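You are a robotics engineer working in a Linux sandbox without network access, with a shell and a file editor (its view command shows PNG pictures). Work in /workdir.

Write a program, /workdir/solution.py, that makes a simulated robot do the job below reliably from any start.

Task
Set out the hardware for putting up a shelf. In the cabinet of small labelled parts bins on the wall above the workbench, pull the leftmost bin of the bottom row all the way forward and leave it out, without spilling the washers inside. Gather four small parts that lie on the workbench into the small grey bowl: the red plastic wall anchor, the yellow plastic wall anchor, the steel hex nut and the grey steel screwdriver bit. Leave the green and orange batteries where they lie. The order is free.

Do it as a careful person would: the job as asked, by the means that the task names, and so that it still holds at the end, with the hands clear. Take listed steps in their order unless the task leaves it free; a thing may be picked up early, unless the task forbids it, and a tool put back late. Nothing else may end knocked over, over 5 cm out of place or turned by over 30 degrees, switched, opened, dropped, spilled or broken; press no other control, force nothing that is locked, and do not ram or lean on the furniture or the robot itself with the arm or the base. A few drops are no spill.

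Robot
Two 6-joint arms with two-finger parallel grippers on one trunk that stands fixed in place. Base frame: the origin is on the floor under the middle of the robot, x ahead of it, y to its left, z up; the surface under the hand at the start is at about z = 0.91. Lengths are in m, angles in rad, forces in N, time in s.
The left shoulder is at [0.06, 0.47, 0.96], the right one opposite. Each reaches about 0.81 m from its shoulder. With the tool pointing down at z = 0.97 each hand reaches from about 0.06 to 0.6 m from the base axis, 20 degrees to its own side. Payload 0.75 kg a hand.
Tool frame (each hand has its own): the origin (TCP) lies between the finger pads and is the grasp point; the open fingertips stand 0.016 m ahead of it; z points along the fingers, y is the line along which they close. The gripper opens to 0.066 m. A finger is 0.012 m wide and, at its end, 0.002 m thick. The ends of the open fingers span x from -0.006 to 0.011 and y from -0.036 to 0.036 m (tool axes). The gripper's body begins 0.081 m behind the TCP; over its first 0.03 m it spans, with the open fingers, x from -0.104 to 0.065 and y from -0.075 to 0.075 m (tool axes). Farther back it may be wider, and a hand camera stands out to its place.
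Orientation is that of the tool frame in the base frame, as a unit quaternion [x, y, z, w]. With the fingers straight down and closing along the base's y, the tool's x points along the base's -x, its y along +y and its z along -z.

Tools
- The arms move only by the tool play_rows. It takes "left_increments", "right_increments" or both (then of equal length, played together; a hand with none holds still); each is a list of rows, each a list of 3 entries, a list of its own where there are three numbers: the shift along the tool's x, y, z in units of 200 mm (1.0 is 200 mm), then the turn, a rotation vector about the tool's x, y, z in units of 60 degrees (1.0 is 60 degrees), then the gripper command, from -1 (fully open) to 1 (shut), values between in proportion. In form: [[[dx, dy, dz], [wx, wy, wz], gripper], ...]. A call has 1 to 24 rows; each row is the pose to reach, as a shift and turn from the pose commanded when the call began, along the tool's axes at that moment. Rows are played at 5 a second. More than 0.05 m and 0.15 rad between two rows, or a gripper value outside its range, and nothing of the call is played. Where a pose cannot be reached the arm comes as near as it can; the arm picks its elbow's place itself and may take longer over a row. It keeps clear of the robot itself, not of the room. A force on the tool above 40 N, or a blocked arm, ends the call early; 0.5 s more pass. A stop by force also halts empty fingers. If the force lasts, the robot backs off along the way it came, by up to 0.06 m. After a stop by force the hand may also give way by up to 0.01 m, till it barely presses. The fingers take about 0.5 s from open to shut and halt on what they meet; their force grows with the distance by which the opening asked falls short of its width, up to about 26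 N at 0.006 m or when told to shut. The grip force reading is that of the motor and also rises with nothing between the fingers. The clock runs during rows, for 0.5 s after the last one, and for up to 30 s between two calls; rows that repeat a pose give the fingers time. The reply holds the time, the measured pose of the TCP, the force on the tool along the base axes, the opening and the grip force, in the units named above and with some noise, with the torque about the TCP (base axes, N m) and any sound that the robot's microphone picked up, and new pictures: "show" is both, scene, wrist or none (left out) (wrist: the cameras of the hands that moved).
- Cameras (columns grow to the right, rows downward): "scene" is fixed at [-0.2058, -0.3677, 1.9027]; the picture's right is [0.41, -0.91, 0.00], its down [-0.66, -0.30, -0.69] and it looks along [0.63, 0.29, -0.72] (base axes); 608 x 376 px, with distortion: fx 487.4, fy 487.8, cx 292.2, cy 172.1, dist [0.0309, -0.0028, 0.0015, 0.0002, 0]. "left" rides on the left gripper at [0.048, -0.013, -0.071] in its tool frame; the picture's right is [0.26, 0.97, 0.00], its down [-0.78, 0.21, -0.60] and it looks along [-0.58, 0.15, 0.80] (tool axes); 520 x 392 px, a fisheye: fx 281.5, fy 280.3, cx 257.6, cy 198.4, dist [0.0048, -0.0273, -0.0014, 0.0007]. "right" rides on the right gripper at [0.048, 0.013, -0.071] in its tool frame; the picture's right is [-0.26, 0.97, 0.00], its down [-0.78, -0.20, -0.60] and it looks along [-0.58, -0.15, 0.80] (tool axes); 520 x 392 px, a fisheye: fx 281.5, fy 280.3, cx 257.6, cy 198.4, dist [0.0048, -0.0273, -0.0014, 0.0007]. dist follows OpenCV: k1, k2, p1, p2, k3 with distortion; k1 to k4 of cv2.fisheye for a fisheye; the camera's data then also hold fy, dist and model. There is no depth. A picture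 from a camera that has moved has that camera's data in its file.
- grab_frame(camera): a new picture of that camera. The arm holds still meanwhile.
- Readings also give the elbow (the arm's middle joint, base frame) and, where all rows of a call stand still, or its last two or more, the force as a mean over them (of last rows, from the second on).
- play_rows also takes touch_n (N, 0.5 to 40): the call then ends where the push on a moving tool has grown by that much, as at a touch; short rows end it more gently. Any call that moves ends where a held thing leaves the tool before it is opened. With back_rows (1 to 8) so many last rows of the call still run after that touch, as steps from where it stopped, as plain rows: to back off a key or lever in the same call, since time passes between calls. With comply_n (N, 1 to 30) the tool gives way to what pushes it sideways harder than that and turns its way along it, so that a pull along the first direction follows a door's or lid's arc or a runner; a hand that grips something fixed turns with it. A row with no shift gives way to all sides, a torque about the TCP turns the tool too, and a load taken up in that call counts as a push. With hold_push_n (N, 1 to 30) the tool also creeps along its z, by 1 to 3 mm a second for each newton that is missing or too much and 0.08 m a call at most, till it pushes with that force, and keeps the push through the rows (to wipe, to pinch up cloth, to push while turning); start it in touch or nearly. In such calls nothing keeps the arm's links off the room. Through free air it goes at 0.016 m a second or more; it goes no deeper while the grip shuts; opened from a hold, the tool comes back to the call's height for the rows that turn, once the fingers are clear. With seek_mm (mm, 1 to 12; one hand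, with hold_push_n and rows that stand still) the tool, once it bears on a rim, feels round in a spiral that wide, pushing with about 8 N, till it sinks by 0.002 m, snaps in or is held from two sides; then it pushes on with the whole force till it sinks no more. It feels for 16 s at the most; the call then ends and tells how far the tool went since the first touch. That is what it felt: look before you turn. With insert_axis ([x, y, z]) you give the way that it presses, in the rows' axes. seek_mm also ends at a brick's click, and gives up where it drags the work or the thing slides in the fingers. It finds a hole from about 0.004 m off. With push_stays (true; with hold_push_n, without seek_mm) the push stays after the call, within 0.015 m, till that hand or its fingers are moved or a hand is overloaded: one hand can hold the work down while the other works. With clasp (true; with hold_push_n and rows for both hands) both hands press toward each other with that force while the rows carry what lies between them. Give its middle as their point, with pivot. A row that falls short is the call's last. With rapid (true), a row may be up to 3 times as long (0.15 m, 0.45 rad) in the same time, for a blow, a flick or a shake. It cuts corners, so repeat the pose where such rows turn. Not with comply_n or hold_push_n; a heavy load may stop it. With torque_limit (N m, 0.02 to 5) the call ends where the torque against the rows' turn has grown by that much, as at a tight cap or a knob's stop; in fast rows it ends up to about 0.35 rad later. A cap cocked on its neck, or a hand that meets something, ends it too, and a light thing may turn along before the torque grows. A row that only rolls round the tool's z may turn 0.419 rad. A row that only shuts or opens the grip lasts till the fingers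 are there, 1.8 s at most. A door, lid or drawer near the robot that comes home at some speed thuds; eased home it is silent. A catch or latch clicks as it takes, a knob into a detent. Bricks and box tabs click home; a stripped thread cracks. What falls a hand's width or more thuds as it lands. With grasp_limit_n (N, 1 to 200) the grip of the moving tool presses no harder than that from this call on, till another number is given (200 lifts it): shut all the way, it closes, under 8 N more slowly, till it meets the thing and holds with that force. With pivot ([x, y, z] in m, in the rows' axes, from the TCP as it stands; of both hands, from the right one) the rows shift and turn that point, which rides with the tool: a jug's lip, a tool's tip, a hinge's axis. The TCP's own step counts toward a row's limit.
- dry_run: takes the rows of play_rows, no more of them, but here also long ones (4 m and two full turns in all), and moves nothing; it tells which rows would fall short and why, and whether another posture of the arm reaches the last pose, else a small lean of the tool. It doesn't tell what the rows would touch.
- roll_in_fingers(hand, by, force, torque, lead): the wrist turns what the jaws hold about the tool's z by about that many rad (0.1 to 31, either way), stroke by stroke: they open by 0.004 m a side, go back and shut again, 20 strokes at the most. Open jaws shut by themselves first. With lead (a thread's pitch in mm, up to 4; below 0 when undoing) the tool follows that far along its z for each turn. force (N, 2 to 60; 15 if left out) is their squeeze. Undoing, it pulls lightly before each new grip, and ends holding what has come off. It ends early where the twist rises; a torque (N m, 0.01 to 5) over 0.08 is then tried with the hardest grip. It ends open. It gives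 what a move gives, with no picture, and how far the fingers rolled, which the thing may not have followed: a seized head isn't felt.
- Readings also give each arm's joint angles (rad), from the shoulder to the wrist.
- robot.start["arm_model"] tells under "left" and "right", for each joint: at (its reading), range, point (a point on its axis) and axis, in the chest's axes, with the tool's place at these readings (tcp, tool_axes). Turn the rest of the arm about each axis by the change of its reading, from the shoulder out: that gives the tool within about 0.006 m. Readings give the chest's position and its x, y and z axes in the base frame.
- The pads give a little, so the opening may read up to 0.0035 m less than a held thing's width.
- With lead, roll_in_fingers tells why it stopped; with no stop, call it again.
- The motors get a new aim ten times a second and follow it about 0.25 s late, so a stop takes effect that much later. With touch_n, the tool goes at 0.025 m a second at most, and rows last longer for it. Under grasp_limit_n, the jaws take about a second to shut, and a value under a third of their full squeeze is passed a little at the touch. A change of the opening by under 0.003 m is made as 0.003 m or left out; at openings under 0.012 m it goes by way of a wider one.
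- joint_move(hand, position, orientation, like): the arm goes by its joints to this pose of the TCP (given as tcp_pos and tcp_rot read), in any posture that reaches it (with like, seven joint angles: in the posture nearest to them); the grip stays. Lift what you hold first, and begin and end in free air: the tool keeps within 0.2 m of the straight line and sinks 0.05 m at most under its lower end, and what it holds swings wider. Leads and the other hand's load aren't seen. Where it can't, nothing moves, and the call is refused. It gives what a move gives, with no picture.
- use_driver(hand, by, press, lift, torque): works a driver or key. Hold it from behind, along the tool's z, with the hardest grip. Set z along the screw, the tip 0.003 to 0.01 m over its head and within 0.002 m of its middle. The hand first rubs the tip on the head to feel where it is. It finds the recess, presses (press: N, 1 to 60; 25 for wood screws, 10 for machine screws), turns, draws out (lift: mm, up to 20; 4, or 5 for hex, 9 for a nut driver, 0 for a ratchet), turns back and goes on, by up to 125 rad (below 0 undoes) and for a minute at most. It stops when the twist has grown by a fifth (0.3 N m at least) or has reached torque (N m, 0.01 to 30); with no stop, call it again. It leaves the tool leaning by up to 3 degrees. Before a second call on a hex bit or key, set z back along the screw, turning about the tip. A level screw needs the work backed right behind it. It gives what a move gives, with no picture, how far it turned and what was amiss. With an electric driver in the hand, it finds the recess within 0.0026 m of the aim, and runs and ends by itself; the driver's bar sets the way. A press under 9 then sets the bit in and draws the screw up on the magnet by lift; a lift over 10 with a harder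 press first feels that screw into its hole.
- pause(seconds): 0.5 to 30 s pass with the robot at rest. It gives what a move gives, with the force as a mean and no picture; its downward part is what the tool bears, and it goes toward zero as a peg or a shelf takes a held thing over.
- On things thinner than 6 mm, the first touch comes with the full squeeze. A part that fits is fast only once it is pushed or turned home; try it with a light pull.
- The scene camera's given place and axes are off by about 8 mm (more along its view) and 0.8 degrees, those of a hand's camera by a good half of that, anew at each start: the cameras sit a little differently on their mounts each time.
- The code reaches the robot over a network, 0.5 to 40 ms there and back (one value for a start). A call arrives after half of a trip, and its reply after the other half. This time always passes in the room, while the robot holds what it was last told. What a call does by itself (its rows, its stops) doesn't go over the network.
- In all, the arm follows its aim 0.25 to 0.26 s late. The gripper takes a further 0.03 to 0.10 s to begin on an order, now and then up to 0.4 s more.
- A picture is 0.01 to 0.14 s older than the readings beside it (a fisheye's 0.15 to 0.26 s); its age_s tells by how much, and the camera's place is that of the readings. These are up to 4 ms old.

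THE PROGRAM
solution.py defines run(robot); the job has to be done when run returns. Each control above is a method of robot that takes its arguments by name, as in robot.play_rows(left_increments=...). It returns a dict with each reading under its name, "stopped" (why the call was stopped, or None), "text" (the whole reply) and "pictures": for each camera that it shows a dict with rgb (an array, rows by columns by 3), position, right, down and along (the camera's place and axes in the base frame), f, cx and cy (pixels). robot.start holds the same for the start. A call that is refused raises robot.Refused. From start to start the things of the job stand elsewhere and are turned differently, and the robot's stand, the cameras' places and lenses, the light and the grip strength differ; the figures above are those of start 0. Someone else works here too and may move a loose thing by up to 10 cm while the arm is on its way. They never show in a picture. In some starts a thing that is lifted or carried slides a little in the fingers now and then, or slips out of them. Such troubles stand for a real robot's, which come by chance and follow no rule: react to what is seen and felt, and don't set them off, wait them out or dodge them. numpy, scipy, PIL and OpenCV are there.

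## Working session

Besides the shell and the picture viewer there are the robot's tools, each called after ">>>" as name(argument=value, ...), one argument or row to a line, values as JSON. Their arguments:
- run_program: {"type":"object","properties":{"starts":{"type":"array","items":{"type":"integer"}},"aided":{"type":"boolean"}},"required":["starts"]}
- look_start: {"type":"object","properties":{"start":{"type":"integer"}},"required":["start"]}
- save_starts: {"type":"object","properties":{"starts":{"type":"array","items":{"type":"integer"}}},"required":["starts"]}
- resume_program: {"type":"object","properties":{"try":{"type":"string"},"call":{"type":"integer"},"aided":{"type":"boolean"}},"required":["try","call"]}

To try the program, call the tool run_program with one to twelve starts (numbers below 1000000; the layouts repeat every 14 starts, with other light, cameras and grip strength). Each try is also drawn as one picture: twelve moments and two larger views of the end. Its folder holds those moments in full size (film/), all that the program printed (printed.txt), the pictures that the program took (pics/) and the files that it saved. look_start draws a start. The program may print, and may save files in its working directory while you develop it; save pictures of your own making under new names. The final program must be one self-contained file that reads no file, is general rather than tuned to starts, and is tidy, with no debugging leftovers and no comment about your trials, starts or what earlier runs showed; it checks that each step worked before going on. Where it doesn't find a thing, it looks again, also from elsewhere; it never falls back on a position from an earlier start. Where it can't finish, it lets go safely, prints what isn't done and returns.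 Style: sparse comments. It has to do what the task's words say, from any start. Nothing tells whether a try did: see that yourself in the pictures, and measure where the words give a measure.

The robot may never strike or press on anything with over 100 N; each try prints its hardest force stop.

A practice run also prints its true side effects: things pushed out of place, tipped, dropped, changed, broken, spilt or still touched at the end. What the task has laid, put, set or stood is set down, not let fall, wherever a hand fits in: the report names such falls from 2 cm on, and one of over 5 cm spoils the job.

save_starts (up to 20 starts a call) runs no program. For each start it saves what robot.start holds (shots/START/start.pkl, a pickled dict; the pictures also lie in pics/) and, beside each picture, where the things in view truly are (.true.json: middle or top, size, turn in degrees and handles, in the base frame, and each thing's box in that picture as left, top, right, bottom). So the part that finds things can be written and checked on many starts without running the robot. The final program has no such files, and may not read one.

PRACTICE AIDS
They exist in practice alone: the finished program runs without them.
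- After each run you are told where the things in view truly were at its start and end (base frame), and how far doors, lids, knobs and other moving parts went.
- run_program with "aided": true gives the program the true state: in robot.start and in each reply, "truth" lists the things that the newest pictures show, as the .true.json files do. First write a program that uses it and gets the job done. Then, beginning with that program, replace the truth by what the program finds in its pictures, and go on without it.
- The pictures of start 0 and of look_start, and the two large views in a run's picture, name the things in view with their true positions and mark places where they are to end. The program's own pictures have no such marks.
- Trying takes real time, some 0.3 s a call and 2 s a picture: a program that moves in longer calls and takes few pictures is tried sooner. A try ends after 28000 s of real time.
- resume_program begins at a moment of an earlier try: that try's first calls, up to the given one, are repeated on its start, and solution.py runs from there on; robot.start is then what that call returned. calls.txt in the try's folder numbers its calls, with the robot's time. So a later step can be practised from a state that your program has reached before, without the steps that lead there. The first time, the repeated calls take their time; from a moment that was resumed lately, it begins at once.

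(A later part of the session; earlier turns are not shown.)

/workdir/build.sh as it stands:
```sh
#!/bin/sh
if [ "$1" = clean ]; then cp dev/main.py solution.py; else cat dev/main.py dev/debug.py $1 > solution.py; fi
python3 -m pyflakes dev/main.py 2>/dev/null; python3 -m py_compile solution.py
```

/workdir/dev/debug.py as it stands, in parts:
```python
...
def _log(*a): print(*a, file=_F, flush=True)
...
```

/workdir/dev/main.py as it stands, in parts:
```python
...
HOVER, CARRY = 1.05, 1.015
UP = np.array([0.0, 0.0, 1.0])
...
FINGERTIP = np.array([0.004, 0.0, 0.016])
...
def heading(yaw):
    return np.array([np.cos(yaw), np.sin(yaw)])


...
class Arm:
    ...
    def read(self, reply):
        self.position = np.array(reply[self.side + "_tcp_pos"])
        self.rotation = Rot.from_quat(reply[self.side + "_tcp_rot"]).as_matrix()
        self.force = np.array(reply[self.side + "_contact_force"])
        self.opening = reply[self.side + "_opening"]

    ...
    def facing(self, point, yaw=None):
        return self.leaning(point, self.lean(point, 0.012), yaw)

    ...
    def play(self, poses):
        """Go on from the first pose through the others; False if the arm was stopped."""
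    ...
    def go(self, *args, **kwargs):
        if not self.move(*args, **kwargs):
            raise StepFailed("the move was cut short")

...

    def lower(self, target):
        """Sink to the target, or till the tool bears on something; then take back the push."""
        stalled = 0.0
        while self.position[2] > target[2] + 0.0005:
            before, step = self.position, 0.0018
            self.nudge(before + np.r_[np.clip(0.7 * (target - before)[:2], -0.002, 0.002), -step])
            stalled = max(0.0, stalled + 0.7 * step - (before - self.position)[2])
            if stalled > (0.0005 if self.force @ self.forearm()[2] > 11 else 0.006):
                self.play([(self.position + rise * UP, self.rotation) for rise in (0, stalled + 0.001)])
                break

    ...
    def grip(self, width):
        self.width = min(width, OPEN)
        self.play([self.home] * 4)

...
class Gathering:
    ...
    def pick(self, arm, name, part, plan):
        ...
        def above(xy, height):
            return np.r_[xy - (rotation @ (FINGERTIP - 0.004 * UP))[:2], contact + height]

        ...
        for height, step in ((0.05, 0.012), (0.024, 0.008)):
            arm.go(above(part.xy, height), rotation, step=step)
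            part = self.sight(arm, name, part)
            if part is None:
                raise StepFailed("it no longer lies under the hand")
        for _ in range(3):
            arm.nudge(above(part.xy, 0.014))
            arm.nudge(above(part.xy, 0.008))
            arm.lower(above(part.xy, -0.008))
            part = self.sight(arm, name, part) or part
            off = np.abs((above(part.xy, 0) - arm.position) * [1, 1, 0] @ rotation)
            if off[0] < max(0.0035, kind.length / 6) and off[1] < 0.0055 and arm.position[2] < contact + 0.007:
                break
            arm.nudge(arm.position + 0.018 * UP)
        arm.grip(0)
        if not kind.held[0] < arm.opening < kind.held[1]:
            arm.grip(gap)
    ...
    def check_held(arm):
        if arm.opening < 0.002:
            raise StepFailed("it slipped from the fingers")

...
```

>>> run_program(
  starts=[132,139,1001,1002,1003,1004,1005,1006],
)

```text
start 132: the program ran to its end; ended at 322 s after 246 calls; force stops 0; side effects: none; picture: runs/015_start132/film.png
truly, at the start (base frame, m): grommets drawer middle [0.826, -0.574, 1.146], slid to 0.0 (shut 0.0, open 0.09); wall anchor middle [0.402, 0.01, 0.914], turned -105.0 degrees; small bowl middle [0.364, -0.116, 0.937], turned -83.0 degrees; wall anchor middle [0.382, 0.101, 0.914], turned 137.0 degrees; hex nut middle [0.378, -0.43, 0.914], turned -85.0 degrees; driver bit middle [0.393, -0.218, 0.914], turned -99.0 degrees; dehydrator dial middle [0.528, 0.48, 1.12], turned to 0.0 degrees (shut 0.0, open 120.0); AA battery middle [0.508, -0.331, 0.917], turned -16.0 degrees; AA battery middle [0.471, -0.28, 0.917], turned -66.0 degrees; top drying tray middle [0.642, 0.58, 1.029], slid to 0.0 (shut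 0.0, open 0.2); empty can middle [0.635, -0.52, 0.975], turned -110.0 degrees; AA battery middle [0.519, -0.241, 0.917], turned 147.0 degrees; empty can middle [0.635, -0.61, 0.975], turned 30.0 degrees; middle drying tray middle [0.642, 0.58, 0.967], slid to 0.0 (shut 0.0, open 0.2); food dehydrator middle [0.685, 0.58, 1.01], turned -90.0 degrees; bottom drying tray middle [0.642, 0.58, 0.905], slid to 0.0 (shut 0.0, open 0.2)
truly, at the end (base frame, m): grommets drawer middle [0.736, -0.574, 1.146], slid to 0.09 (shut 0.0, open 0.09); wall anchor middle [0.369, -0.108, 0.921], turned -132.0 degrees; small bowl middle [0.364, -0.116, 0.937], turned -83.0 degrees; wall anchor middle [0.355, -0.113, 0.921], turned -40.0 degrees; hex nut middle [0.369, -0.128, 0.921], turned -71.0 degrees; driver bit middle [0.35, -0.107, 0.92], turned 140.0 degrees; dehydrator dial middle [0.528, 0.48, 1.12], turned to 0.0 degrees (shut 0.0, open 120.0); AA battery middle [0.508, -0.331, 0.917], turned -16.0 degrees; left bracket screw head middle [0.38, -0.75, 0.97], turned to 0.0 degrees (shut 0.0, open 360.0); AA battery middle [0.471, -0.28, 0.917], turned -66.0 degrees; left bracket screw middle [0.38, -0.75, 0.96], slid to 0.0 (shut 0.0, open 0.016); top drying tray middle [0.642, 0.58, 1.029], slid to 0.0 (shut 0.0, open 0.2); empty can middle [0.635, -0.52, 0.975], turned -110.0 degrees; AA battery middle [0.519, -0.241, 0.917], turned 147.0 degrees; middle drying tray middle [0.642, 0.58, 0.967], slid to 0.0 (shut 0.0, open 0.2); middle bracket screw middle [0.38, -0.81, 0.96], slid to 0.0 (shut 0.0, open 0.016)
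truly, parts that move: grommets drawer slides from 0 (shut) to 90 (open) mm: 0 at the start, 0 to 90 on the way, 90 at the end; dehydrator dial turns from 0 (shut) to 120 (open) degrees: 0 at the start, 0 to 0 on the way, 0 at the end; top drying tray slides from 0 (shut) to 200 (open) mm: 0 at the start, 0 to 0 on the way, 0 at the end; middle drying tray slides from 0 (shut) to 200 (open) mm: 0 at the start, 0 to 0 on the way, 0 at the end; bottom drying tray slides from 0 (shut) to 200 (open) mm: 0 at the start, 0 to 0 on the way, 0 at the end; left bracket screw head turns from 0 (shut) to 360 (open) degrees: 0 at the start, 0 to 0 on the way, 0 at the end; test key slides from 0 (shut) to 2 (open) mm: -0 at the start, -0 to -0 on the way, -0 at the end; workbench top drawer slides from 0 (shut) to 420 (open) mm: 0 at the start, 0 to 0 on the way, 0 at the end
Done: the four parts are in the bowl and the bin is out.

start 139: the program ran to its end; ended at 375 s after 267 calls; force stops 0; side effects: none; picture: runs/015_start139/film.png
truly, at the start (base frame, m): grommets drawer middle [0.826, -0.574, 1.146], slid to 0.0 (shut 0.0, open 0.09); wall anchor middle [0.372, -0.007, 0.914], turned -94.0 degrees; small bowl middle [0.376, -0.16, 0.937], turned 167.0 degrees; wall anchor middle [0.353, 0.219, 0.914], turned -55.0 degrees; hex nut middle [0.357, -0.287, 0.914], turned 117.0 degrees; driver bit middle [0.411, -0.269, 0.914], turned 138.0 degrees; dehydrator dial middle [0.528, 0.48, 1.12], turned to 0.0 degrees (shut 0.0, open 120.0); AA battery middle [0.508, -0.331, 0.917], turned -16.0 degrees; AA battery middle [0.471, -0.28, 0.917], turned -66.0 degrees; top drying tray middle [0.642, 0.58, 1.029], slid to 0.0 (shut 0.0, open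 0.2); empty can middle [0.635, -0.52, 0.975], turned -110.0 degrees; AA battery middle [0.519, -0.241, 0.917], turned 147.0 degrees; middle drying tray middle [0.642, 0.58, 0.967], slid to 0.0 (shut 0.0, open 0.2); empty can middle [0.635, -0.61, 0.975], turned 30.0 degrees; food dehydrator middle [0.685, 0.58, 1.01], turned -90.0 degrees; bottom drying tray middle [0.642, 0.58, 0.905], slid to 0.0 (shut 0.0, open 0.2)
truly, at the end (base frame, m): grommets drawer middle [0.736, -0.574, 1.146], slid to 0.09 (shut 0.0, open 0.09); wall anchor middle [0.382, -0.153, 0.921], turned 136.0 degrees; small bowl middle [0.376, -0.16, 0.937], turned 167.0 degrees; wall anchor middle [0.363, -0.15, 0.921], turned -45.0 degrees; hex nut middle [0.382, -0.173, 0.921], turned 107.0 degrees; driver bit middle [0.37, -0.155, 0.92], turned 137.0 degrees; dehydrator dial middle [0.528, 0.48, 1.12], turned to 0.0 degrees (shut 0.0, open 120.0); left bracket screw head middle [0.38, -0.75, 0.97], turned to 0.0 degrees (shut 0.0, open 360.0); AA battery middle [0.508, -0.331, 0.917], turned -16.0 degrees; AA battery middle [0.471, -0.28, 0.917], turned -66.0 degrees; top drying tray middle [0.642, 0.58, 1.029], slid to 0.0 (shut 0.0, open 0.2); empty can middle [0.635, -0.52, 0.975], turned -110.0 degrees; middle bracket screw head middle [0.38, -0.81, 0.97], turned to 0.0 degrees (shut 0.0, open 360.0); AA battery middle [0.519, -0.241, 0.917], turned 147.0 degrees; middle drying tray middle [0.642, 0.58, 0.967], slid to 0.0 (shut 0.0, open 0.2); empty can middle [0.635, -0.61, 0.975], turned 30.0 degrees
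truly, parts that move: grommets drawer slides from 0 (shut) to 90 (open) mm: 0 at the start, 0 to 90 on the way, 90 at the end; dehydrator dial turns from 0 (shut) to 120 (open) degrees: 0 at the start, 0 to 0 on the way, 0 at the end; top drying tray slides from 0 (shut) to 200 (open) mm: 0 at the start, 0 to 0 on the way, 0 at the end; middle drying tray slides from 0 (shut) to 200 (open) mm: 0 at the start, 0 to 0 on the way, 0 at the end; bottom drying tray slides from 0 (shut) to 200 (open) mm: 0 at the start, 0 to 0 on the way, 0 at the end; left bracket screw head turns from 0 (shut) to 360 (open) degrees: 0 at the start, 0 to 0 on the way, 0 at the end; workbench top drawer slides from 0 (shut) to 420 (open) mm: 0 at the start, 0 to 0 on the way, 0 at the end; test key slides from 0 (shut) to 2 (open) mm: -0 at the start, -0 to -0 on the way, -0 at the end
red anchor: the move was cut short
Not done: the red anchor is not known to be in the bowl.

start 1001: the program ran to its end; ended at 258 s after 200 calls; force stops 0; side effects: none; picture: runs/015_start1001/film.png
truly, at the start (base frame, m): grommets drawer middle [0.826, -0.474, 1.146], slid to 0.0 (shut 0.0, open 0.09); wall anchor middle [0.308, 0.105, 0.914], turned 168.0 degrees; small bowl middle [0.327, -0.097, 0.937], turned 1.0 degrees; wall anchor middle [0.397, 0.181, 0.914], turned 103.0 degrees; hex nut middle [0.38, -0.198, 0.914], turned 75.0 degrees; driver bit middle [0.282, -0.241, 0.914], turned 176.0 degrees; dehydrator dial middle [0.528, 0.58, 1.12], turned to 0.0 degrees (shut 0.0, open 120.0); left bracket screw head middle [0.38, -0.65, 0.97], turned to 0.0 degrees (shut 0.0, open 360.0); middle bracket screw head middle [0.38, -0.71, 0.97], turned to 0.0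 degrees (shut 0.0, open 360.0); empty can middle [0.635, -0.51, 0.975], turned 30.0 degrees; empty can middle [0.635, -0.42, 0.975], turned -110.0 degrees; AA battery middle [0.508, -0.231, 0.917], turned -16.0 degrees; AA battery middle [0.471, -0.18, 0.917], turned -66.0 degrees; top drying tray middle [0.642, 0.68, 1.029], slid to 0.0 (shut 0.0, open 0.2); recycling crate middle [0.68, -0.51, 0.97], turned -90.0 degrees; middle drying tray middle [0.642, 0.68, 0.967], slid to 0.0 (shut 0.0, open 0.2)
truly, at the end (base frame, m): grommets drawer middle [0.736, -0.474, 1.146], slid to 0.09 (shut 0.0, open 0.09); wall anchor middle [0.323, -0.094, 0.928], turned -135.0 degrees; small bowl middle [0.327, -0.097, 0.937], turned 1.0 degrees; wall anchor middle [0.335, -0.088, 0.928], turned 27.0 degrees; hex nut middle [0.332, -0.105, 0.921], turned 56.0 degrees; driver bit middle [0.318, -0.092, 0.92], turned 145.0 degrees; dehydrator dial middle [0.528, 0.58, 1.12], turned to 0.0 degrees (shut 0.0, open 120.0); left bracket screw head middle [0.38, -0.65, 0.97], turned to 0.0 degrees (shut 0.0, open 360.0); middle bracket screw head middle [0.38, -0.71, 0.97], turned to 0.0 degrees (shut 0.0, open 360.0); empty can middle [0.635, -0.51, 0.975], turned 30.0 degrees; empty can middle [0.635, -0.42, 0.975], turned -110.0 degrees; AA battery middle [0.508, -0.231, 0.917], turned -16.0 degrees; AA battery middle [0.471, -0.18, 0.917], turned -66.0 degrees; top drying tray middle [0.642, 0.68, 1.029], slid to 0.0 (shut 0.0, open 0.2); recycling crate middle [0.68, -0.51, 0.97], turned -90.0 degrees; middle drying tray middle [0.642, 0.68, 0.967], slid to 0.0 (shut 0.0, open 0.2)
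truly, parts that move: grommets drawer slides from 0 (shut) to 90 (open) mm: 0 at the start, 0 to 90 on the way, 90 at the end; dehydrator dial turns from 0 (shut) to 120 (open) degrees: 0 at the start, 0 to 0 on the way, 0 at the end; left bracket screw head turns from 0 (shut) to 360 (open) degrees: 0 at the start, 0 to 0 on the way, 0 at the end; middle bracket screw head turns from 0 (shut) to 360 (open) degrees: 0 at the start, 0 to 0 on the way, 0 at the end; top drying tray slides from 0 (shut) to 200 (open) mm: 0 at the start, 0 to 0 on the way, 0 at the end; middle drying tray slides from 0 (shut) to 200 (open) mm: 0 at the start, 0 to 0 on the way, 0 at the end; right bracket screw head turns from 0 (shut) to 360 (open) degrees: 0 at the start, 0 to 0 on the way, 0 at the end; left bracket screw slides from 0 (shut) to 16 (open) mm: 0 at the start, 0 to 0 on the way, 0 at the end
Done: the four parts are in the bowl and the bin is out.

start 1002: the program ran to its end; ended at 266 s after 201 calls; force stops 0; side effects: none; picture: runs/015_start1002/film.png
truly, at the start (base frame, m): grommets drawer middle [0.826, -0.474, 1.146], slid to 0.0 (shut 0.0, open 0.09); wall anchor middle [0.35, 0.077, 0.914], turned -162.0 degrees; small bowl middle [0.391, -0.067, 0.937], turned -17.0 degrees; wall anchor middle [0.369, 0.229, 0.914], turned 2.0 degrees; hex nut middle [0.289, -0.358, 0.914], turned -153.0 degrees; driver bit middle [0.311, -0.236, 0.914], turned -95.0 degrees; dehydrator dial middle [0.528, 0.58, 1.12], turned to 0.0 degrees (shut 0.0, open 120.0); middle bracket screw head middle [0.38, -0.71, 0.97], turned to 0.0 degrees (shut 0.0, open 360.0); empty can middle [0.635, -0.51, 0.975], turned 30.0 degrees; empty can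 middle [0.635, -0.42, 0.975], turned -110.0 degrees; AA battery middle [0.508, -0.231, 0.917], turned -16.0 degrees; AA battery middle [0.471, -0.18, 0.917], turned -66.0 degrees; top drying tray middle [0.642, 0.68, 1.029], slid to 0.0 (shut 0.0, open 0.2); recycling crate middle [0.68, -0.51, 0.97], turned -90.0 degrees; middle drying tray middle [0.642, 0.68, 0.967], slid to 0.0 (shut 0.0, open 0.2)
truly, at the end (base frame, m): grommets drawer middle [0.736, -0.474, 1.146], slid to 0.09 (shut 0.0, open 0.09); wall anchor middle [0.382, -0.063, 0.927], turned -136.0 degrees; small bowl middle [0.391, -0.067, 0.937], turned -17.0 degrees; wall anchor middle [0.4, -0.056, 0.925], turned 50.0 degrees; hex nut middle [0.397, -0.076, 0.921], turned -102.0 degrees; driver bit middle [0.383, -0.062, 0.92], turned -41.0 degrees; dehydrator dial middle [0.528, 0.58, 1.12], turned to 0.0 degrees (shut 0.0, open 120.0); left bracket screw head middle [0.38, -0.65, 0.97], turned to 0.0 degrees (shut 0.0, open 360.0); middle bracket screw head middle [0.38, -0.71, 0.97], turned to 0.0 degrees (shut 0.0, open 360.0); empty can middle [0.635, -0.51, 0.975], turned 30.0 degrees; empty can middle [0.635, -0.42, 0.975], turned -110.0 degrees; AA battery middle [0.508, -0.231, 0.917], turned -16.0 degrees; AA battery middle [0.471, -0.18, 0.917], turned -66.0 degrees; top drying tray middle [0.642, 0.68, 1.029], slid to 0.0 (shut 0.0, open 0.2); recycling crate middle [0.68, -0.51, 0.97], turned -90.0 degrees; flat washer middle [0.739, -0.474, 1.134], turned 180.0 degrees
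truly, parts that move: grommets drawer slides from 0 (shut) to 90 (open) mm: 0 at the start, 0 to 90 on the way, 90 at the end; dehydrator dial turns from 0 (shut) to 120 (open) degrees: 0 at the start, 0 to 0 on the way, 0 at the end; middle bracket screw head turns from 0 (shut) to 360 (open) degrees: 0 at the start, 0 to 0 on the way, 0 at the end; top drying tray slides from 0 (shut) to 200 (open) mm: 0 at the start, 0 to 0 on the way, 0 at the end; middle drying tray slides from 0 (shut) to 200 (open) mm: 0 at the start, 0 to 0 on the way, 0 at the end; test key slides from 0 (shut) to 2 (open) mm: -0 at the start, -0 to -0 on the way, -0 at the end; workbench top drawer slides from 0 (shut) to 420 (open) mm: 0 at the start, 0 to 0 on the way, 0 at the end; left bracket screw head turns from 0 (shut) to 360 (open) degrees: 0 at the start, 0 to 0 on the way, 0 at the end
Done: the four parts are in the bowl and the bin is out.

start 1003: the program ran to its end; ended at 261 s after 195 calls; force stops 0; side effects: none; picture: runs/015_start1003/film.png
truly, at the start (base frame, m): grommets drawer middle [0.826, -0.474, 1.146], slid to 0.0 (shut 0.0, open 0.09); wall anchor middle [0.279, 0.046, 0.914], turned -48.0 degrees; small bowl middle [0.386, -0.022, 0.937], turned -22.0 degrees; wall anchor middle [0.273, 0.236, 0.914], turned 48.0 degrees; hex nut middle [0.281, -0.345, 0.914], turned 122.0 degrees; driver bit middle [0.429, -0.267, 0.914], turned 53.0 degrees; dehydrator dial middle [0.528, 0.58, 1.12], turned to 0.0 degrees (shut 0.0, open 120.0); left bracket screw head middle [0.38, -0.65, 0.97], turned to 0.0 degrees (shut 0.0, open 360.0); empty can middle [0.635, -0.51, 0.975], turned 30.0 degrees; empty can middle [0.635, -0.42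, 0.975], turned -110.0 degrees; AA battery middle [0.508, -0.231, 0.917], turned -16.0 degrees; AA battery middle [0.471, -0.18, 0.917], turned -66.0 degrees; top drying tray middle [0.642, 0.68, 1.029], slid to 0.0 (shut 0.0, open 0.2); recycling crate middle [0.68, -0.51, 0.97], turned -90.0 degrees; middle drying tray middle [0.642, 0.68, 0.967], slid to 0.0 (shut 0.0, open 0.2)
truly, at the end (base frame, m): grommets drawer middle [0.736, -0.474, 1.146], slid to 0.09 (shut 0.0, open 0.09); wall anchor middle [0.376, -0.027, 0.927], turned 30.0 degrees; small bowl middle [0.386, -0.022, 0.937], turned -22.0 degrees; wall anchor middle [0.393, -0.02, 0.928], turned 30.0 degrees; hex nut middle [0.397, -0.034, 0.921], turned 145.0 degrees; driver bit middle [0.378, -0.018, 0.92], turned 142.0 degrees; dehydrator dial middle [0.528, 0.58, 1.12], turned to 0.0 degrees (shut 0.0, open 120.0); left bracket screw head middle [0.38, -0.65, 0.97], turned to 0.0 degrees (shut 0.0, open 360.0); middle bracket screw head middle [0.38, -0.71, 0.97], turned to 0.0 degrees (shut 0.0, open 360.0); empty can middle [0.635, -0.51, 0.975], turned 30.0 degrees; empty can middle [0.635, -0.42, 0.975], turned -110.0 degrees; AA battery middle [0.508, -0.231, 0.917], turned -16.0 degrees; AA battery middle [0.471, -0.18, 0.917], turned -66.0 degrees; top drying tray middle [0.642, 0.68, 1.029], slid to 0.0 (shut 0.0, open 0.2); recycling crate middle [0.68, -0.51, 0.97], turned -90.0 degrees; flat washer middle [0.739, -0.474, 1.134], turned -180.0 degrees
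truly, parts that move: grommets drawer slides from 0 (shut) to 90 (open) mm: 0 at the start, 0 to 90 on the way, 90 at the end; dehydrator dial turns from 0 (shut) to 120 (open) degrees: 0 at the start, 0 to 0 on the way, 0 at the end; left bracket screw head turns from 0 (shut) to 360 (open) degrees: 0 at the start, 0 to 0 on the way, 0 at the end; top drying tray slides from 0 (shut) to 200 (open) mm: 0 at the start, 0 to 0 on the way, 0 at the end; middle drying tray slides from 0 (shut) to 200 (open) mm: 0 at the start, 0 to 0 on the way, 0 at the end; middle bracket screw head turns from 0 (shut) to 360 (open) degrees: 0 at the start, 0 to 0 on the way, 0 at the end; test key slides from 0 (shut) to 2 (open) mm: -0 at the start, -0 to -0 on the way, -0 at the end; workbench top drawer slides from 0 (shut) to 420 (open) mm: 0 at the start, 0 to 0 on the way, 0 at the end
Done: the four parts are in the bowl and the bin is out.

start 1004: the program ran to its end; ended at 278 s after 218 calls; force stops 0; side effects: none; picture: runs/015_start1004/film.png
truly, at the start (base frame, m): grommets drawer middle [0.826, -0.474, 1.146], slid to 0.0 (shut 0.0, open 0.09); wall anchor middle [0.392, 0.11, 0.914], turned -149.0 degrees; small bowl middle [0.348, -0.002, 0.937], turned 75.0 degrees; wall anchor middle [0.334, 0.254, 0.914], turned -179.0 degrees; hex nut middle [0.413, -0.335, 0.914], turned 0.0 degrees; driver bit middle [0.33, -0.217, 0.914], turned 139.0 degrees; dehydrator dial middle [0.528, 0.58, 1.12], turned to 0.0 degrees (shut 0.0, open 120.0); empty can middle [0.635, -0.51, 0.975], turned 30.0 degrees; empty can middle [0.635, -0.42, 0.975], turned -110.0 degrees; AA battery middle [0.508, -0.231, 0.917], turned -16.0 degrees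; AA battery middle [0.471, -0.18, 0.917], turned -66.0 degrees; top drying tray middle [0.642, 0.68, 1.029], slid to 0.0 (shut 0.0, open 0.2); recycling crate middle [0.68, -0.51, 0.97], turned -90.0 degrees; middle drying tray middle [0.642, 0.68, 0.967], slid to 0.0 (shut 0.0, open 0.2); spare drill battery middle [0.495, 0.13, 0.934], turned -85.0 degrees
truly, at the end (base frame, m): grommets drawer middle [0.736, -0.474, 1.146], slid to 0.09 (shut 0.0, open 0.09); wall anchor middle [0.336, -0.013, 0.925], turned 39.0 degrees; small bowl middle [0.348, -0.002, 0.937], turned 75.0 degrees; wall anchor middle [0.354, 0.018, 0.926], turned -118.0 degrees; hex nut middle [0.357, -0.007, 0.921], turned 19.0 degrees; driver bit middle [0.338, 0.006, 0.92], turned 142.0 degrees; dehydrator dial middle [0.528, 0.58, 1.12], turned to 0.0 degrees (shut 0.0, open 120.0); left bracket screw head middle [0.38, -0.65, 0.97], turned to 0.0 degrees (shut 0.0, open 360.0); left bracket screw middle [0.38, -0.65, 0.96], slid to 0.0 (shut 0.0, open 0.016); middle bracket screw head middle [0.38, -0.71, 0.97], turned to 0.0 degrees (shut 0.0, open 360.0); middle bracket screw middle [0.38, -0.71, 0.96], slid to 0.0 (shut 0.0, open 0.016); right bracket screw head middle [0.38, -0.77, 0.954], turned to 0.0 degrees (shut 0.0, open 360.0); empty can middle [0.635, -0.51, 0.975], turned 30.0 degrees; empty can middle [0.635, -0.42, 0.975], turned -110.0 degrees; AA battery middle [0.508, -0.231, 0.917], turned -16.0 degrees; flat washer middle [0.709, -0.474, 1.134], turned -180.0 degrees
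truly, parts that move: grommets drawer slides from 0 (shut) to 90 (open) mm: 0 at the start, 0 to 90 on the way, 90 at the end; dehydrator dial turns from 0 (shut) to 120 (open) degrees: 0 at the start, 0 to 0 on the way, 0 at the end; top drying tray slides from 0 (shut) to 200 (open) mm: 0 at the start, 0 to 0 on the way, 0 at the end; middle drying tray slides from 0 (shut) to 200 (open) mm: 0 at the start, 0 to 0 on the way, 0 at the end; middle bracket screw head turns from 0 (shut) to 360 (open) degrees: 0 at the start, 0 to 0 on the way, 0 at the end; test key slides from 0 (shut) to 2 (open) mm: -0 at the start, -0 to -0 on the way, -0 at the end; workbench top drawer slides from 0 (shut) to 420 (open) mm: 0 at the start, 0 to 0 on the way, 0 at the end; left bracket screw head turns from 0 (shut) to 360 (open) degrees: 0 at the start, 0 to 0 on the way, 0 at the end
screwdriver bit: the grasp missed
Done: the four parts are in the bowl and the bin is out.

start 1005: the program ran to its end; ended at 268 s after 207 calls; force stops 0; side effects: none; picture: runs/015_start1005/film.png
truly, at the start (base frame, m): grommets drawer middle [0.826, -0.474, 1.146], slid to 0.0 (shut 0.0, open 0.09); wall anchor middle [0.289, 0.094, 0.914], turned 98.0 degrees; small bowl middle [0.368, -0.021, 0.937], turned 32.0 degrees; wall anchor middle [0.413, 0.246, 0.914], turned -149.0 degrees; hex nut middle [0.448, -0.231, 0.914], turned -33.0 degrees; driver bit middle [0.296, -0.177, 0.914], turned -89.0 degrees; dehydrator dial middle [0.528, 0.58, 1.12], turned to 0.0 degrees (shut 0.0, open 120.0); right bracket screw head middle [0.38, -0.77, 0.954], turned to 0.0 degrees (shut 0.0, open 360.0); empty can middle [0.635, -0.51, 0.975], turned 30.0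 degrees; empty can middle [0.635, -0.42, 0.975], turned -110.0 degrees; AA battery middle [0.508, -0.231, 0.917], turned -16.0 degrees; AA battery middle [0.471, -0.18, 0.917], turned -66.0 degrees; top drying tray middle [0.642, 0.68, 1.029], slid to 0.0 (shut 0.0, open 0.2); recycling crate middle [0.68, -0.51, 0.97], turned -90.0 degrees; middle drying tray middle [0.642, 0.68, 0.967], slid to 0.0 (shut 0.0, open 0.2)
truly, at the end (base frame, m): grommets drawer middle [0.736, -0.474, 1.146], slid to 0.09 (shut 0.0, open 0.09); wall anchor middle [0.357, -0.014, 0.925], turned -155.0 degrees; small bowl middle [0.368, -0.021, 0.937], turned 32.0 degrees; wall anchor middle [0.364, -0.006, 0.925], turned -174.0 degrees; hex nut middle [0.377, -0.026, 0.921], turned -34.0 degrees; driver bit middle [0.361, -0.021, 0.92], turned -38.0 degrees; dehydrator dial middle [0.528, 0.58, 1.12], turned to 0.0 degrees (shut 0.0, open 120.0); left bracket screw head middle [0.38, -0.65, 0.97], turned to 0.0 degrees (shut 0.0, open 360.0); middle bracket screw head middle [0.38, -0.71, 0.97], turned to 0.0 degrees (shut 0.0, open 360.0); right bracket screw head middle [0.38, -0.77, 0.954], turned to 0.0 degrees (shut 0.0, open 360.0); empty can middle [0.635, -0.51, 0.975], turned 30.0 degrees; empty can middle [0.635, -0.42, 0.975], turned -110.0 degrees; AA battery middle [0.508, -0.231, 0.917], turned -16.0 degrees; AA battery middle [0.471, -0.18, 0.917], turned -66.0 degrees; top drying tray middle [0.642, 0.68, 1.029], slid to 0.0 (shut 0.0, open 0.2); recycling crate middle [0.68, -0.51, 0.97], turned -90.0 degrees
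truly, parts that move: grommets drawer slides from 0 (shut) to 90 (open) mm: 0 at the start, 0 to 90 on the way, 90 at the end; dehydrator dial turns from 0 (shut) to 120 (open) degrees: 0 at the start, 0 to 0 on the way, 0 at the end; right bracket screw head turns from 0 (shut) to 360 (open) degrees: 0 at the start, 0 to 0 on the way, 0 at the end; top drying tray slides from 0 (shut) to 200 (open) mm: 0 at the start, 0 to 0 on the way, 0 at the end; middle drying tray slides from 0 (shut) to 200 (open) mm: 0 at the start, 0 to 0 on the way, 0 at the end; test key slides from 0 (shut) to 2 (open) mm: -0 at the start, -0 to -0 on the way, -0 at the end; workbench top drawer slides from 0 (shut) to 420 (open) mm: 0 at the start, 0 to 0 on the way, 0 at the end; bumpers drawer slides from 0 (shut) to 90 (open) mm: 0 at the start, 0 to 0 on the way, 0 at the end
Done: the four parts are in the bowl and the bin is out.

start 1006: the program ran to its end; ended at 262 s after 198 calls; force stops 0; side effects: none; picture: runs/015_start1006/film.png
truly, at the start (base frame, m): grommets drawer middle [0.826, -0.474, 1.146], slid to 0.0 (shut 0.0, open 0.09); wall anchor middle [0.345, 0.063, 0.914], turned -100.0 degrees; small bowl middle [0.329, -0.049, 0.937], turned -91.0 degrees; wall anchor middle [0.417, 0.315, 0.914], turned -102.0 degrees; hex nut middle [0.288, -0.327, 0.914], turned 98.0 degrees; driver bit middle [0.318, -0.271, 0.914], turned 168.0 degrees; dehydrator dial middle [0.528, 0.58, 1.12], turned to 0.0 degrees (shut 0.0, open 120.0); middle bracket screw head middle [0.38, -0.71, 0.97], turned to 0.0 degrees (shut 0.0, open 360.0); empty can middle [0.635, -0.51, 0.975], turned 30.0 degrees; empty can middle [0.635, -0.42, 0.975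], turned -110.0 degrees; AA battery middle [0.508, -0.231, 0.917], turned -16.0 degrees; AA battery middle [0.471, -0.18, 0.917], turned -66.0 degrees; top drying tray middle [0.642, 0.68, 1.029], slid to 0.0 (shut 0.0, open 0.2); recycling crate middle [0.68, -0.51, 0.97], turned -90.0 degrees; middle drying tray middle [0.642, 0.68, 0.967], slid to 0.0 (shut 0.0, open 0.2); spare drill battery middle [0.495, 0.13, 0.934], turned -85.0 degrees
truly, at the end (base frame, m): grommets drawer middle [0.736, -0.474, 1.146], slid to 0.09 (shut 0.0, open 0.09); wall anchor middle [0.321, -0.048, 0.927], turned -156.0 degrees; small bowl middle [0.329, -0.049, 0.937], turned -91.0 degrees; wall anchor middle [0.333, -0.041, 0.928], turned -150.0 degrees; hex nut middle [0.341, -0.059, 0.921], turned 148.0 degrees; driver bit middle [0.322, -0.046, 0.92], turned 149.0 degrees; dehydrator dial middle [0.528, 0.58, 1.12], turned to 0.0 degrees (shut 0.0, open 120.0); left bracket screw head middle [0.38, -0.65, 0.97], turned to 0.0 degrees (shut 0.0, open 360.0); middle bracket screw head middle [0.38, -0.71, 0.97], turned to 0.0 degrees (shut 0.0, open 360.0); right bracket screw head middle [0.38, -0.77, 0.954], turned to 0.0 degrees (shut 0.0, open 360.0); empty can middle [0.635, -0.51, 0.975], turned 30.0 degrees; empty can middle [0.635, -0.42, 0.975], turned -110.0 degrees; AA battery middle [0.508, -0.231, 0.917], turned -16.0 degrees; top drying tray middle [0.642, 0.68, 1.029], slid to 0.0 (shut 0.0, open 0.2); AA battery middle [0.471, -0.18, 0.917], turned -66.0 degrees; recycling crate middle [0.68, -0.51, 0.97], turned -90.0 degrees
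truly, parts that move: grommets drawer slides from 0 (shut) to 90 (open) mm: 0 at the start, 0 to 90 on the way, 90 at the end; dehydrator dial turns from 0 (shut) to 120 (open) degrees: 0 at the start, 0 to 0 on the way, 0 at the end; middle bracket screw head turns from 0 (shut) to 360 (open) degrees: 0 at the start, 0 to 0 on the way, 0 at the end; top drying tray slides from 0 (shut) to 200 (open) mm: 0 at the start, 0 to 0 on the way, 0 at the end; middle drying tray slides from 0 (shut) to 200 (open) mm: 0 at the start, 0 to 0 on the way, 0 at the end; right bracket screw head turns from 0 (shut) to 360 (open) degrees: 0 at the start, 0 to 0 on the way, 0 at the end; test key slides from 0 (shut) to 2 (open) mm: -0 at the start, -0 to -0 on the way, -0 at the end; left bracket screw head turns from 0 (shut) to 360 (open) degrees: 0 at the start, 0 to 0 on the way, 0 at the end
Done: the four parts are in the bowl and the bin is out.
```

```bash
cd /workdir && python3 summ.py 015 | cut -c1-250 | grep -v '^$' | sed 's/ d[0-9]* / /g; s/ put z/ p/g'; grep -B14 -A1 "grasp missed" runs/015_start1004/log.txt | cut -c1-130;  grep -B6 "left the tool" runs/015_start139/log.txt | cut -c1-130
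```

```text
== 015_start1001
 | 36 r hex 0.89 z927 L3 op20.7 p938 L2 | 67 r scr 0.87 z926 L4 op5.1 p942 L1 | 98 l red 0.82 z927 L2 op6.6 p941 L27 | 131 l yel 0.96 z927 L2 op7.0 p947 L23 | tab [752.1, -480.1, 1145.1] L75 op26.9 drawn 91.3 F35
== 015_start1002
 | 35 r hex 0.92 z927 L4 op20.7 p939 L1 | 65 r scr 0.97 z928 L4 op5.1 p942 L0 | 101 l red 0.83 z925 L2 op6.6 p945 L24 | 132 l yel 0.92 z926 L2 op6.6 p946 L25 | tab [747.7, -472.6, 1148.7] L75 op27.3 drawn 90.5 F32
== 015_start1003
 | 35 r hex 0.89 z927 L4 op20.7 p937 L9 | 66 r scr 0.96 z927 L3 op5.1 p943 L8 | 98 l red 0.73 z926 L1 op6.2 p945 L17 | 128 l yel 0.95 z927 L3 op7.4 p949 L17 | tab [749.5, -473.2, 1151.8] L75 op27.3 drawn 90.5 F32
== 015_start1004
 | 35 r hex 0.92 z928 L3 op20.7 p940 L9 | 65 r scr 0.87 z934 L3 op0.0
   PRINT screwdriver bit: the grasp missed
 | 83 r scr 0.81 z928 L2 op5.7 p943 L8 | 119 l red 0.87 z926 L2 op7.3 p945 L6 | 150 l yel 0.94 z926 L4 op6.7 p948 L8 | tab [743.5, -485.1, 1156.4] L75 op27.2 drawn 90.8 F28
== 015_start1005
 | 36 r hex 0.91 z925 L2 op20.8 p938 L8 | 69 r scr 0.97 z925 L4 op5.4 p941 L7 | 104 l red 0.89 z924 L3 op7.8 p945 L6 | 138 l yel 0.93 z926 L3 op7.8 p948 L11 | tab [744.3, -461.6, 1156.5] L75 op27.5 drawn 91.2 F28
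== 015_start1006
 | 35 r hex 0.91 z928 L4 op20.4 p936 L1 | 66 r scr 0.93 z928 L3 op5.1 p942 L1 | 99 l red 0.88 z928 L2 op6.6 p944 L13 | 132 l yel 0.96 z926 L3 op6.6 p948 L14 | tab [749.7, -476.4, 1147.1] L75 op27.0 drawn 90.5 F30
== 015_start132
 | 35 r hex 0.91 z927 L4 op20.4 p939 L1 | 66 r scr 1.00 z927 L2 op5.1 p940 L1 | 101 r red 0.92 z929 L17 op6.0 p944 L1 | 138 l yel 0.74 z926 L2 op6.6 SET [332.7, 17.2, 925.8] | 177 r yel 0.92 z928 L5 op7.5 p946
== 015_start139
 | 35 r hex 0.93 z927 L3 op20.6 p937 L2 | 66 r scr 0.90 z927 L3 op5.2 p940 L2 | 100 r red 0.91 z926 L7 op7.5
   102 put_in_bowl<fetch [374.3, -148.6, 1015.1]  STOP stopped in row 10 (right hand): the held thing left the tool; the commanded pose is now the measured one
   PRINT red anchor: the move was cut short
 | 124 l yel 0.94 z927 L3 op6.7 SET [336.8, -0.2, 928.0] | 157 r yel 0.80 z926 L4 op7.0 p943 L1 | tab [749.2, -577.8, 1150.4] L75 op27.0 drawn 90.3 F38
   PRINT Not done: the red anchor is not known to be in the bowl.
55 r pick<fetch t76 [ 326.9 -204.6  949.3] e [-0.2  0.4 -0.7] L [-1 -1 -1] lean 0 d421 F [1 1 7] 0.0236 
56 PIC 16 sight<pick 
    find_parts screwdriver bit 1.00 [ 324.6 -210.2] 48; 0.46 [ 324.5 -210.4] 48
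57 r pick<fetch t78 [ 327.  -207.1  941.7] e [-0.2  0.1  1.7] L [-1  0 -1] lean 1 d415 F [7 1 7] 0.0236 
58 r pick<fetch t79 [ 327.1 -207.1  933.8] e [-0.1  0.1 -0.2] L [-1  0 -1] lean 2 d408 F [7 1 8] 0.0236 
59 r lower<pick t80 [ 327.7 -208.   931.1] e [ 0.5 -0.9 -0.9] L [-1  0 -1] lean 2 d406 F [8 1 7] 0.0236 
60 r lower<pick t80 [ 327.7 -207.6  929.7] e [ 0.3 -0.2  0.4] L [ 1  0 -1] lean 2 d405 F [ 8 -1  7] 0.0236 
61 r lower<pick t81 [ 327.1 -207.2  928. ] e [-0.3  0.1  0.1] L [ 1  0 -1] lean 2 d403 F [ 9 -2 13] 0.0235 
62 r lower<pick t82 [ 327.1 -207.3  928. ] e [-0.1 -0.1  1.8] L [ 1  0 -1] lean 3 d402 F [ 4 -1 13] 0.0235 
63 r lower<pick t82 [ 327.  -207.4  928.1] e [-0.2 -0.2  1.9] L [ 1  0 -1] lean 3 d402 F [ 6 -1 10] 0.0235 
64 PIC 17 sight<pick 
    find_parts screwdriver bit 0.87 [ 327.3 -210.7] 48; 0.42 [ 327.3 -210.6] 48
65 r grip<pick t84 [ 326.6 -206.7  933.7] e [-0.6  0.5  7.5] L [ 1  0 -1] lean 3 d402 F [-1  0  6] 0.0 
66 r grip<pick t86 [ 326.4 -206.7  933.5] e [-0.8  0.5  7.3] L [ 1  0 -1] lean 3 d402 F [-1 -1  5] 0.023 
PRINT screwdriver bit: the grasp missed
67 r rise<recover t88 [ 327.4 -206.2 1009.3] e [ 1.   0.5 -5.7] L [1 1 1] lean 3 d442 F [ 1  1 -9] 0.023 
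97 r lower<pick t119 [375.6 -11.6 926.9] e [0.2 0.1 1.8] L [-1  0 -1] lean 8 d557 F [18  0 14] 0.0252 
98 r lower<pick t120 [375.6 -11.7 926.9] e [ 0.2 -0.   1.8] L [-1  0 -1] lean 8 d557 F [16  2 11] 0.0249 
99 PIC 23 sight<pick 
    find_parts red anchor 0.91 [373.2 -10.9] -6
100 r grip<pick t122 [375.9 -13.  926.1] e [ 0.5 -1.3  1. ] L [-1  0 -1] lean 7 d557 F [3 1 5] 0.0075 
101 r rise<pick t124 [ 375.6  -10.2 1011.5] e [-0.3  2.8 -3.5] L [-1  1  1] lean 14 d566 F [ 2  2 -8] 0.0075 
102 r put_in_bowl<fetch t127 [ 374.3 -148.6 1015.1] e [-1.6  8.9  0.1] L [ 0 -1  0] lean 1 d514 F [-8  1 -5] 0.0 STOP stopped in r
```

```bash
cd /workdir && python3 - <<'E'
s=open('dev/main.py').read()
def rep(a,b,n=1):
    global s
    assert s.count(a)>=1, a
    assert n==0 or s.count(a)==n, (a, s.count(a))
    s=s.replace(a,b)
rep('''    def lower(self, target):
        """Sink to the target, or till the tool bears on something; then take back the push."""''','''    def lower(self, target, ease=True):
        """Sink to the target, or till the tool bears lightly on something; with ease, take the push back."""''')
rep('''                self.play([(self.position + rise * UP, self.rotation) for rise in (0, stalled + 0.001)])
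''','''                if ease:
                    self.play([(self.position + rise * UP, self.rotation) for rise in (0, stalled + 0.001)])
''')
rep('arm.lower(above(part.xy, -0.008))','arm.lower(above(part.xy, -0.008), ease=False)')
open('dev/main.py','w').write(s)
E
cat > dev/faults2.py <<'E'

_S = {}
_put = Gathering.put_in_bowl
def _f_put(s, arm, name):
    if 'rng' not in _S: _S['rng'] = np.random.default_rng(int(arm.robot.start['pictures']['scene']['rgb'].sum()) % 9973)
    r = _S['rng']
    if name not in _S:
        _S[name] = 1
        d = arm.position[:2] - s.bowl
        xy = s.bowl + r.uniform(0.06, 0.075) * heading(np.arctan2(d[1], d[0]) + r.uniform(-0.3, 0.3))
        rot = arm.facing(np.r_[xy, CARRY]); p = np.r_[xy - (rot @ FINGERTIP)[:2], CARRY]
        arm.go(p, rot); _log('PRINT fault: drop', name, xy - s.bowl); arm.grip(0.03); arm.grip(0); s.check_held(arm)
    return _put(s, arm, name)
Gathering.put_in_bowl = _f_put
E
./build.sh dev/faults2.py
```

```text
(no output)
```

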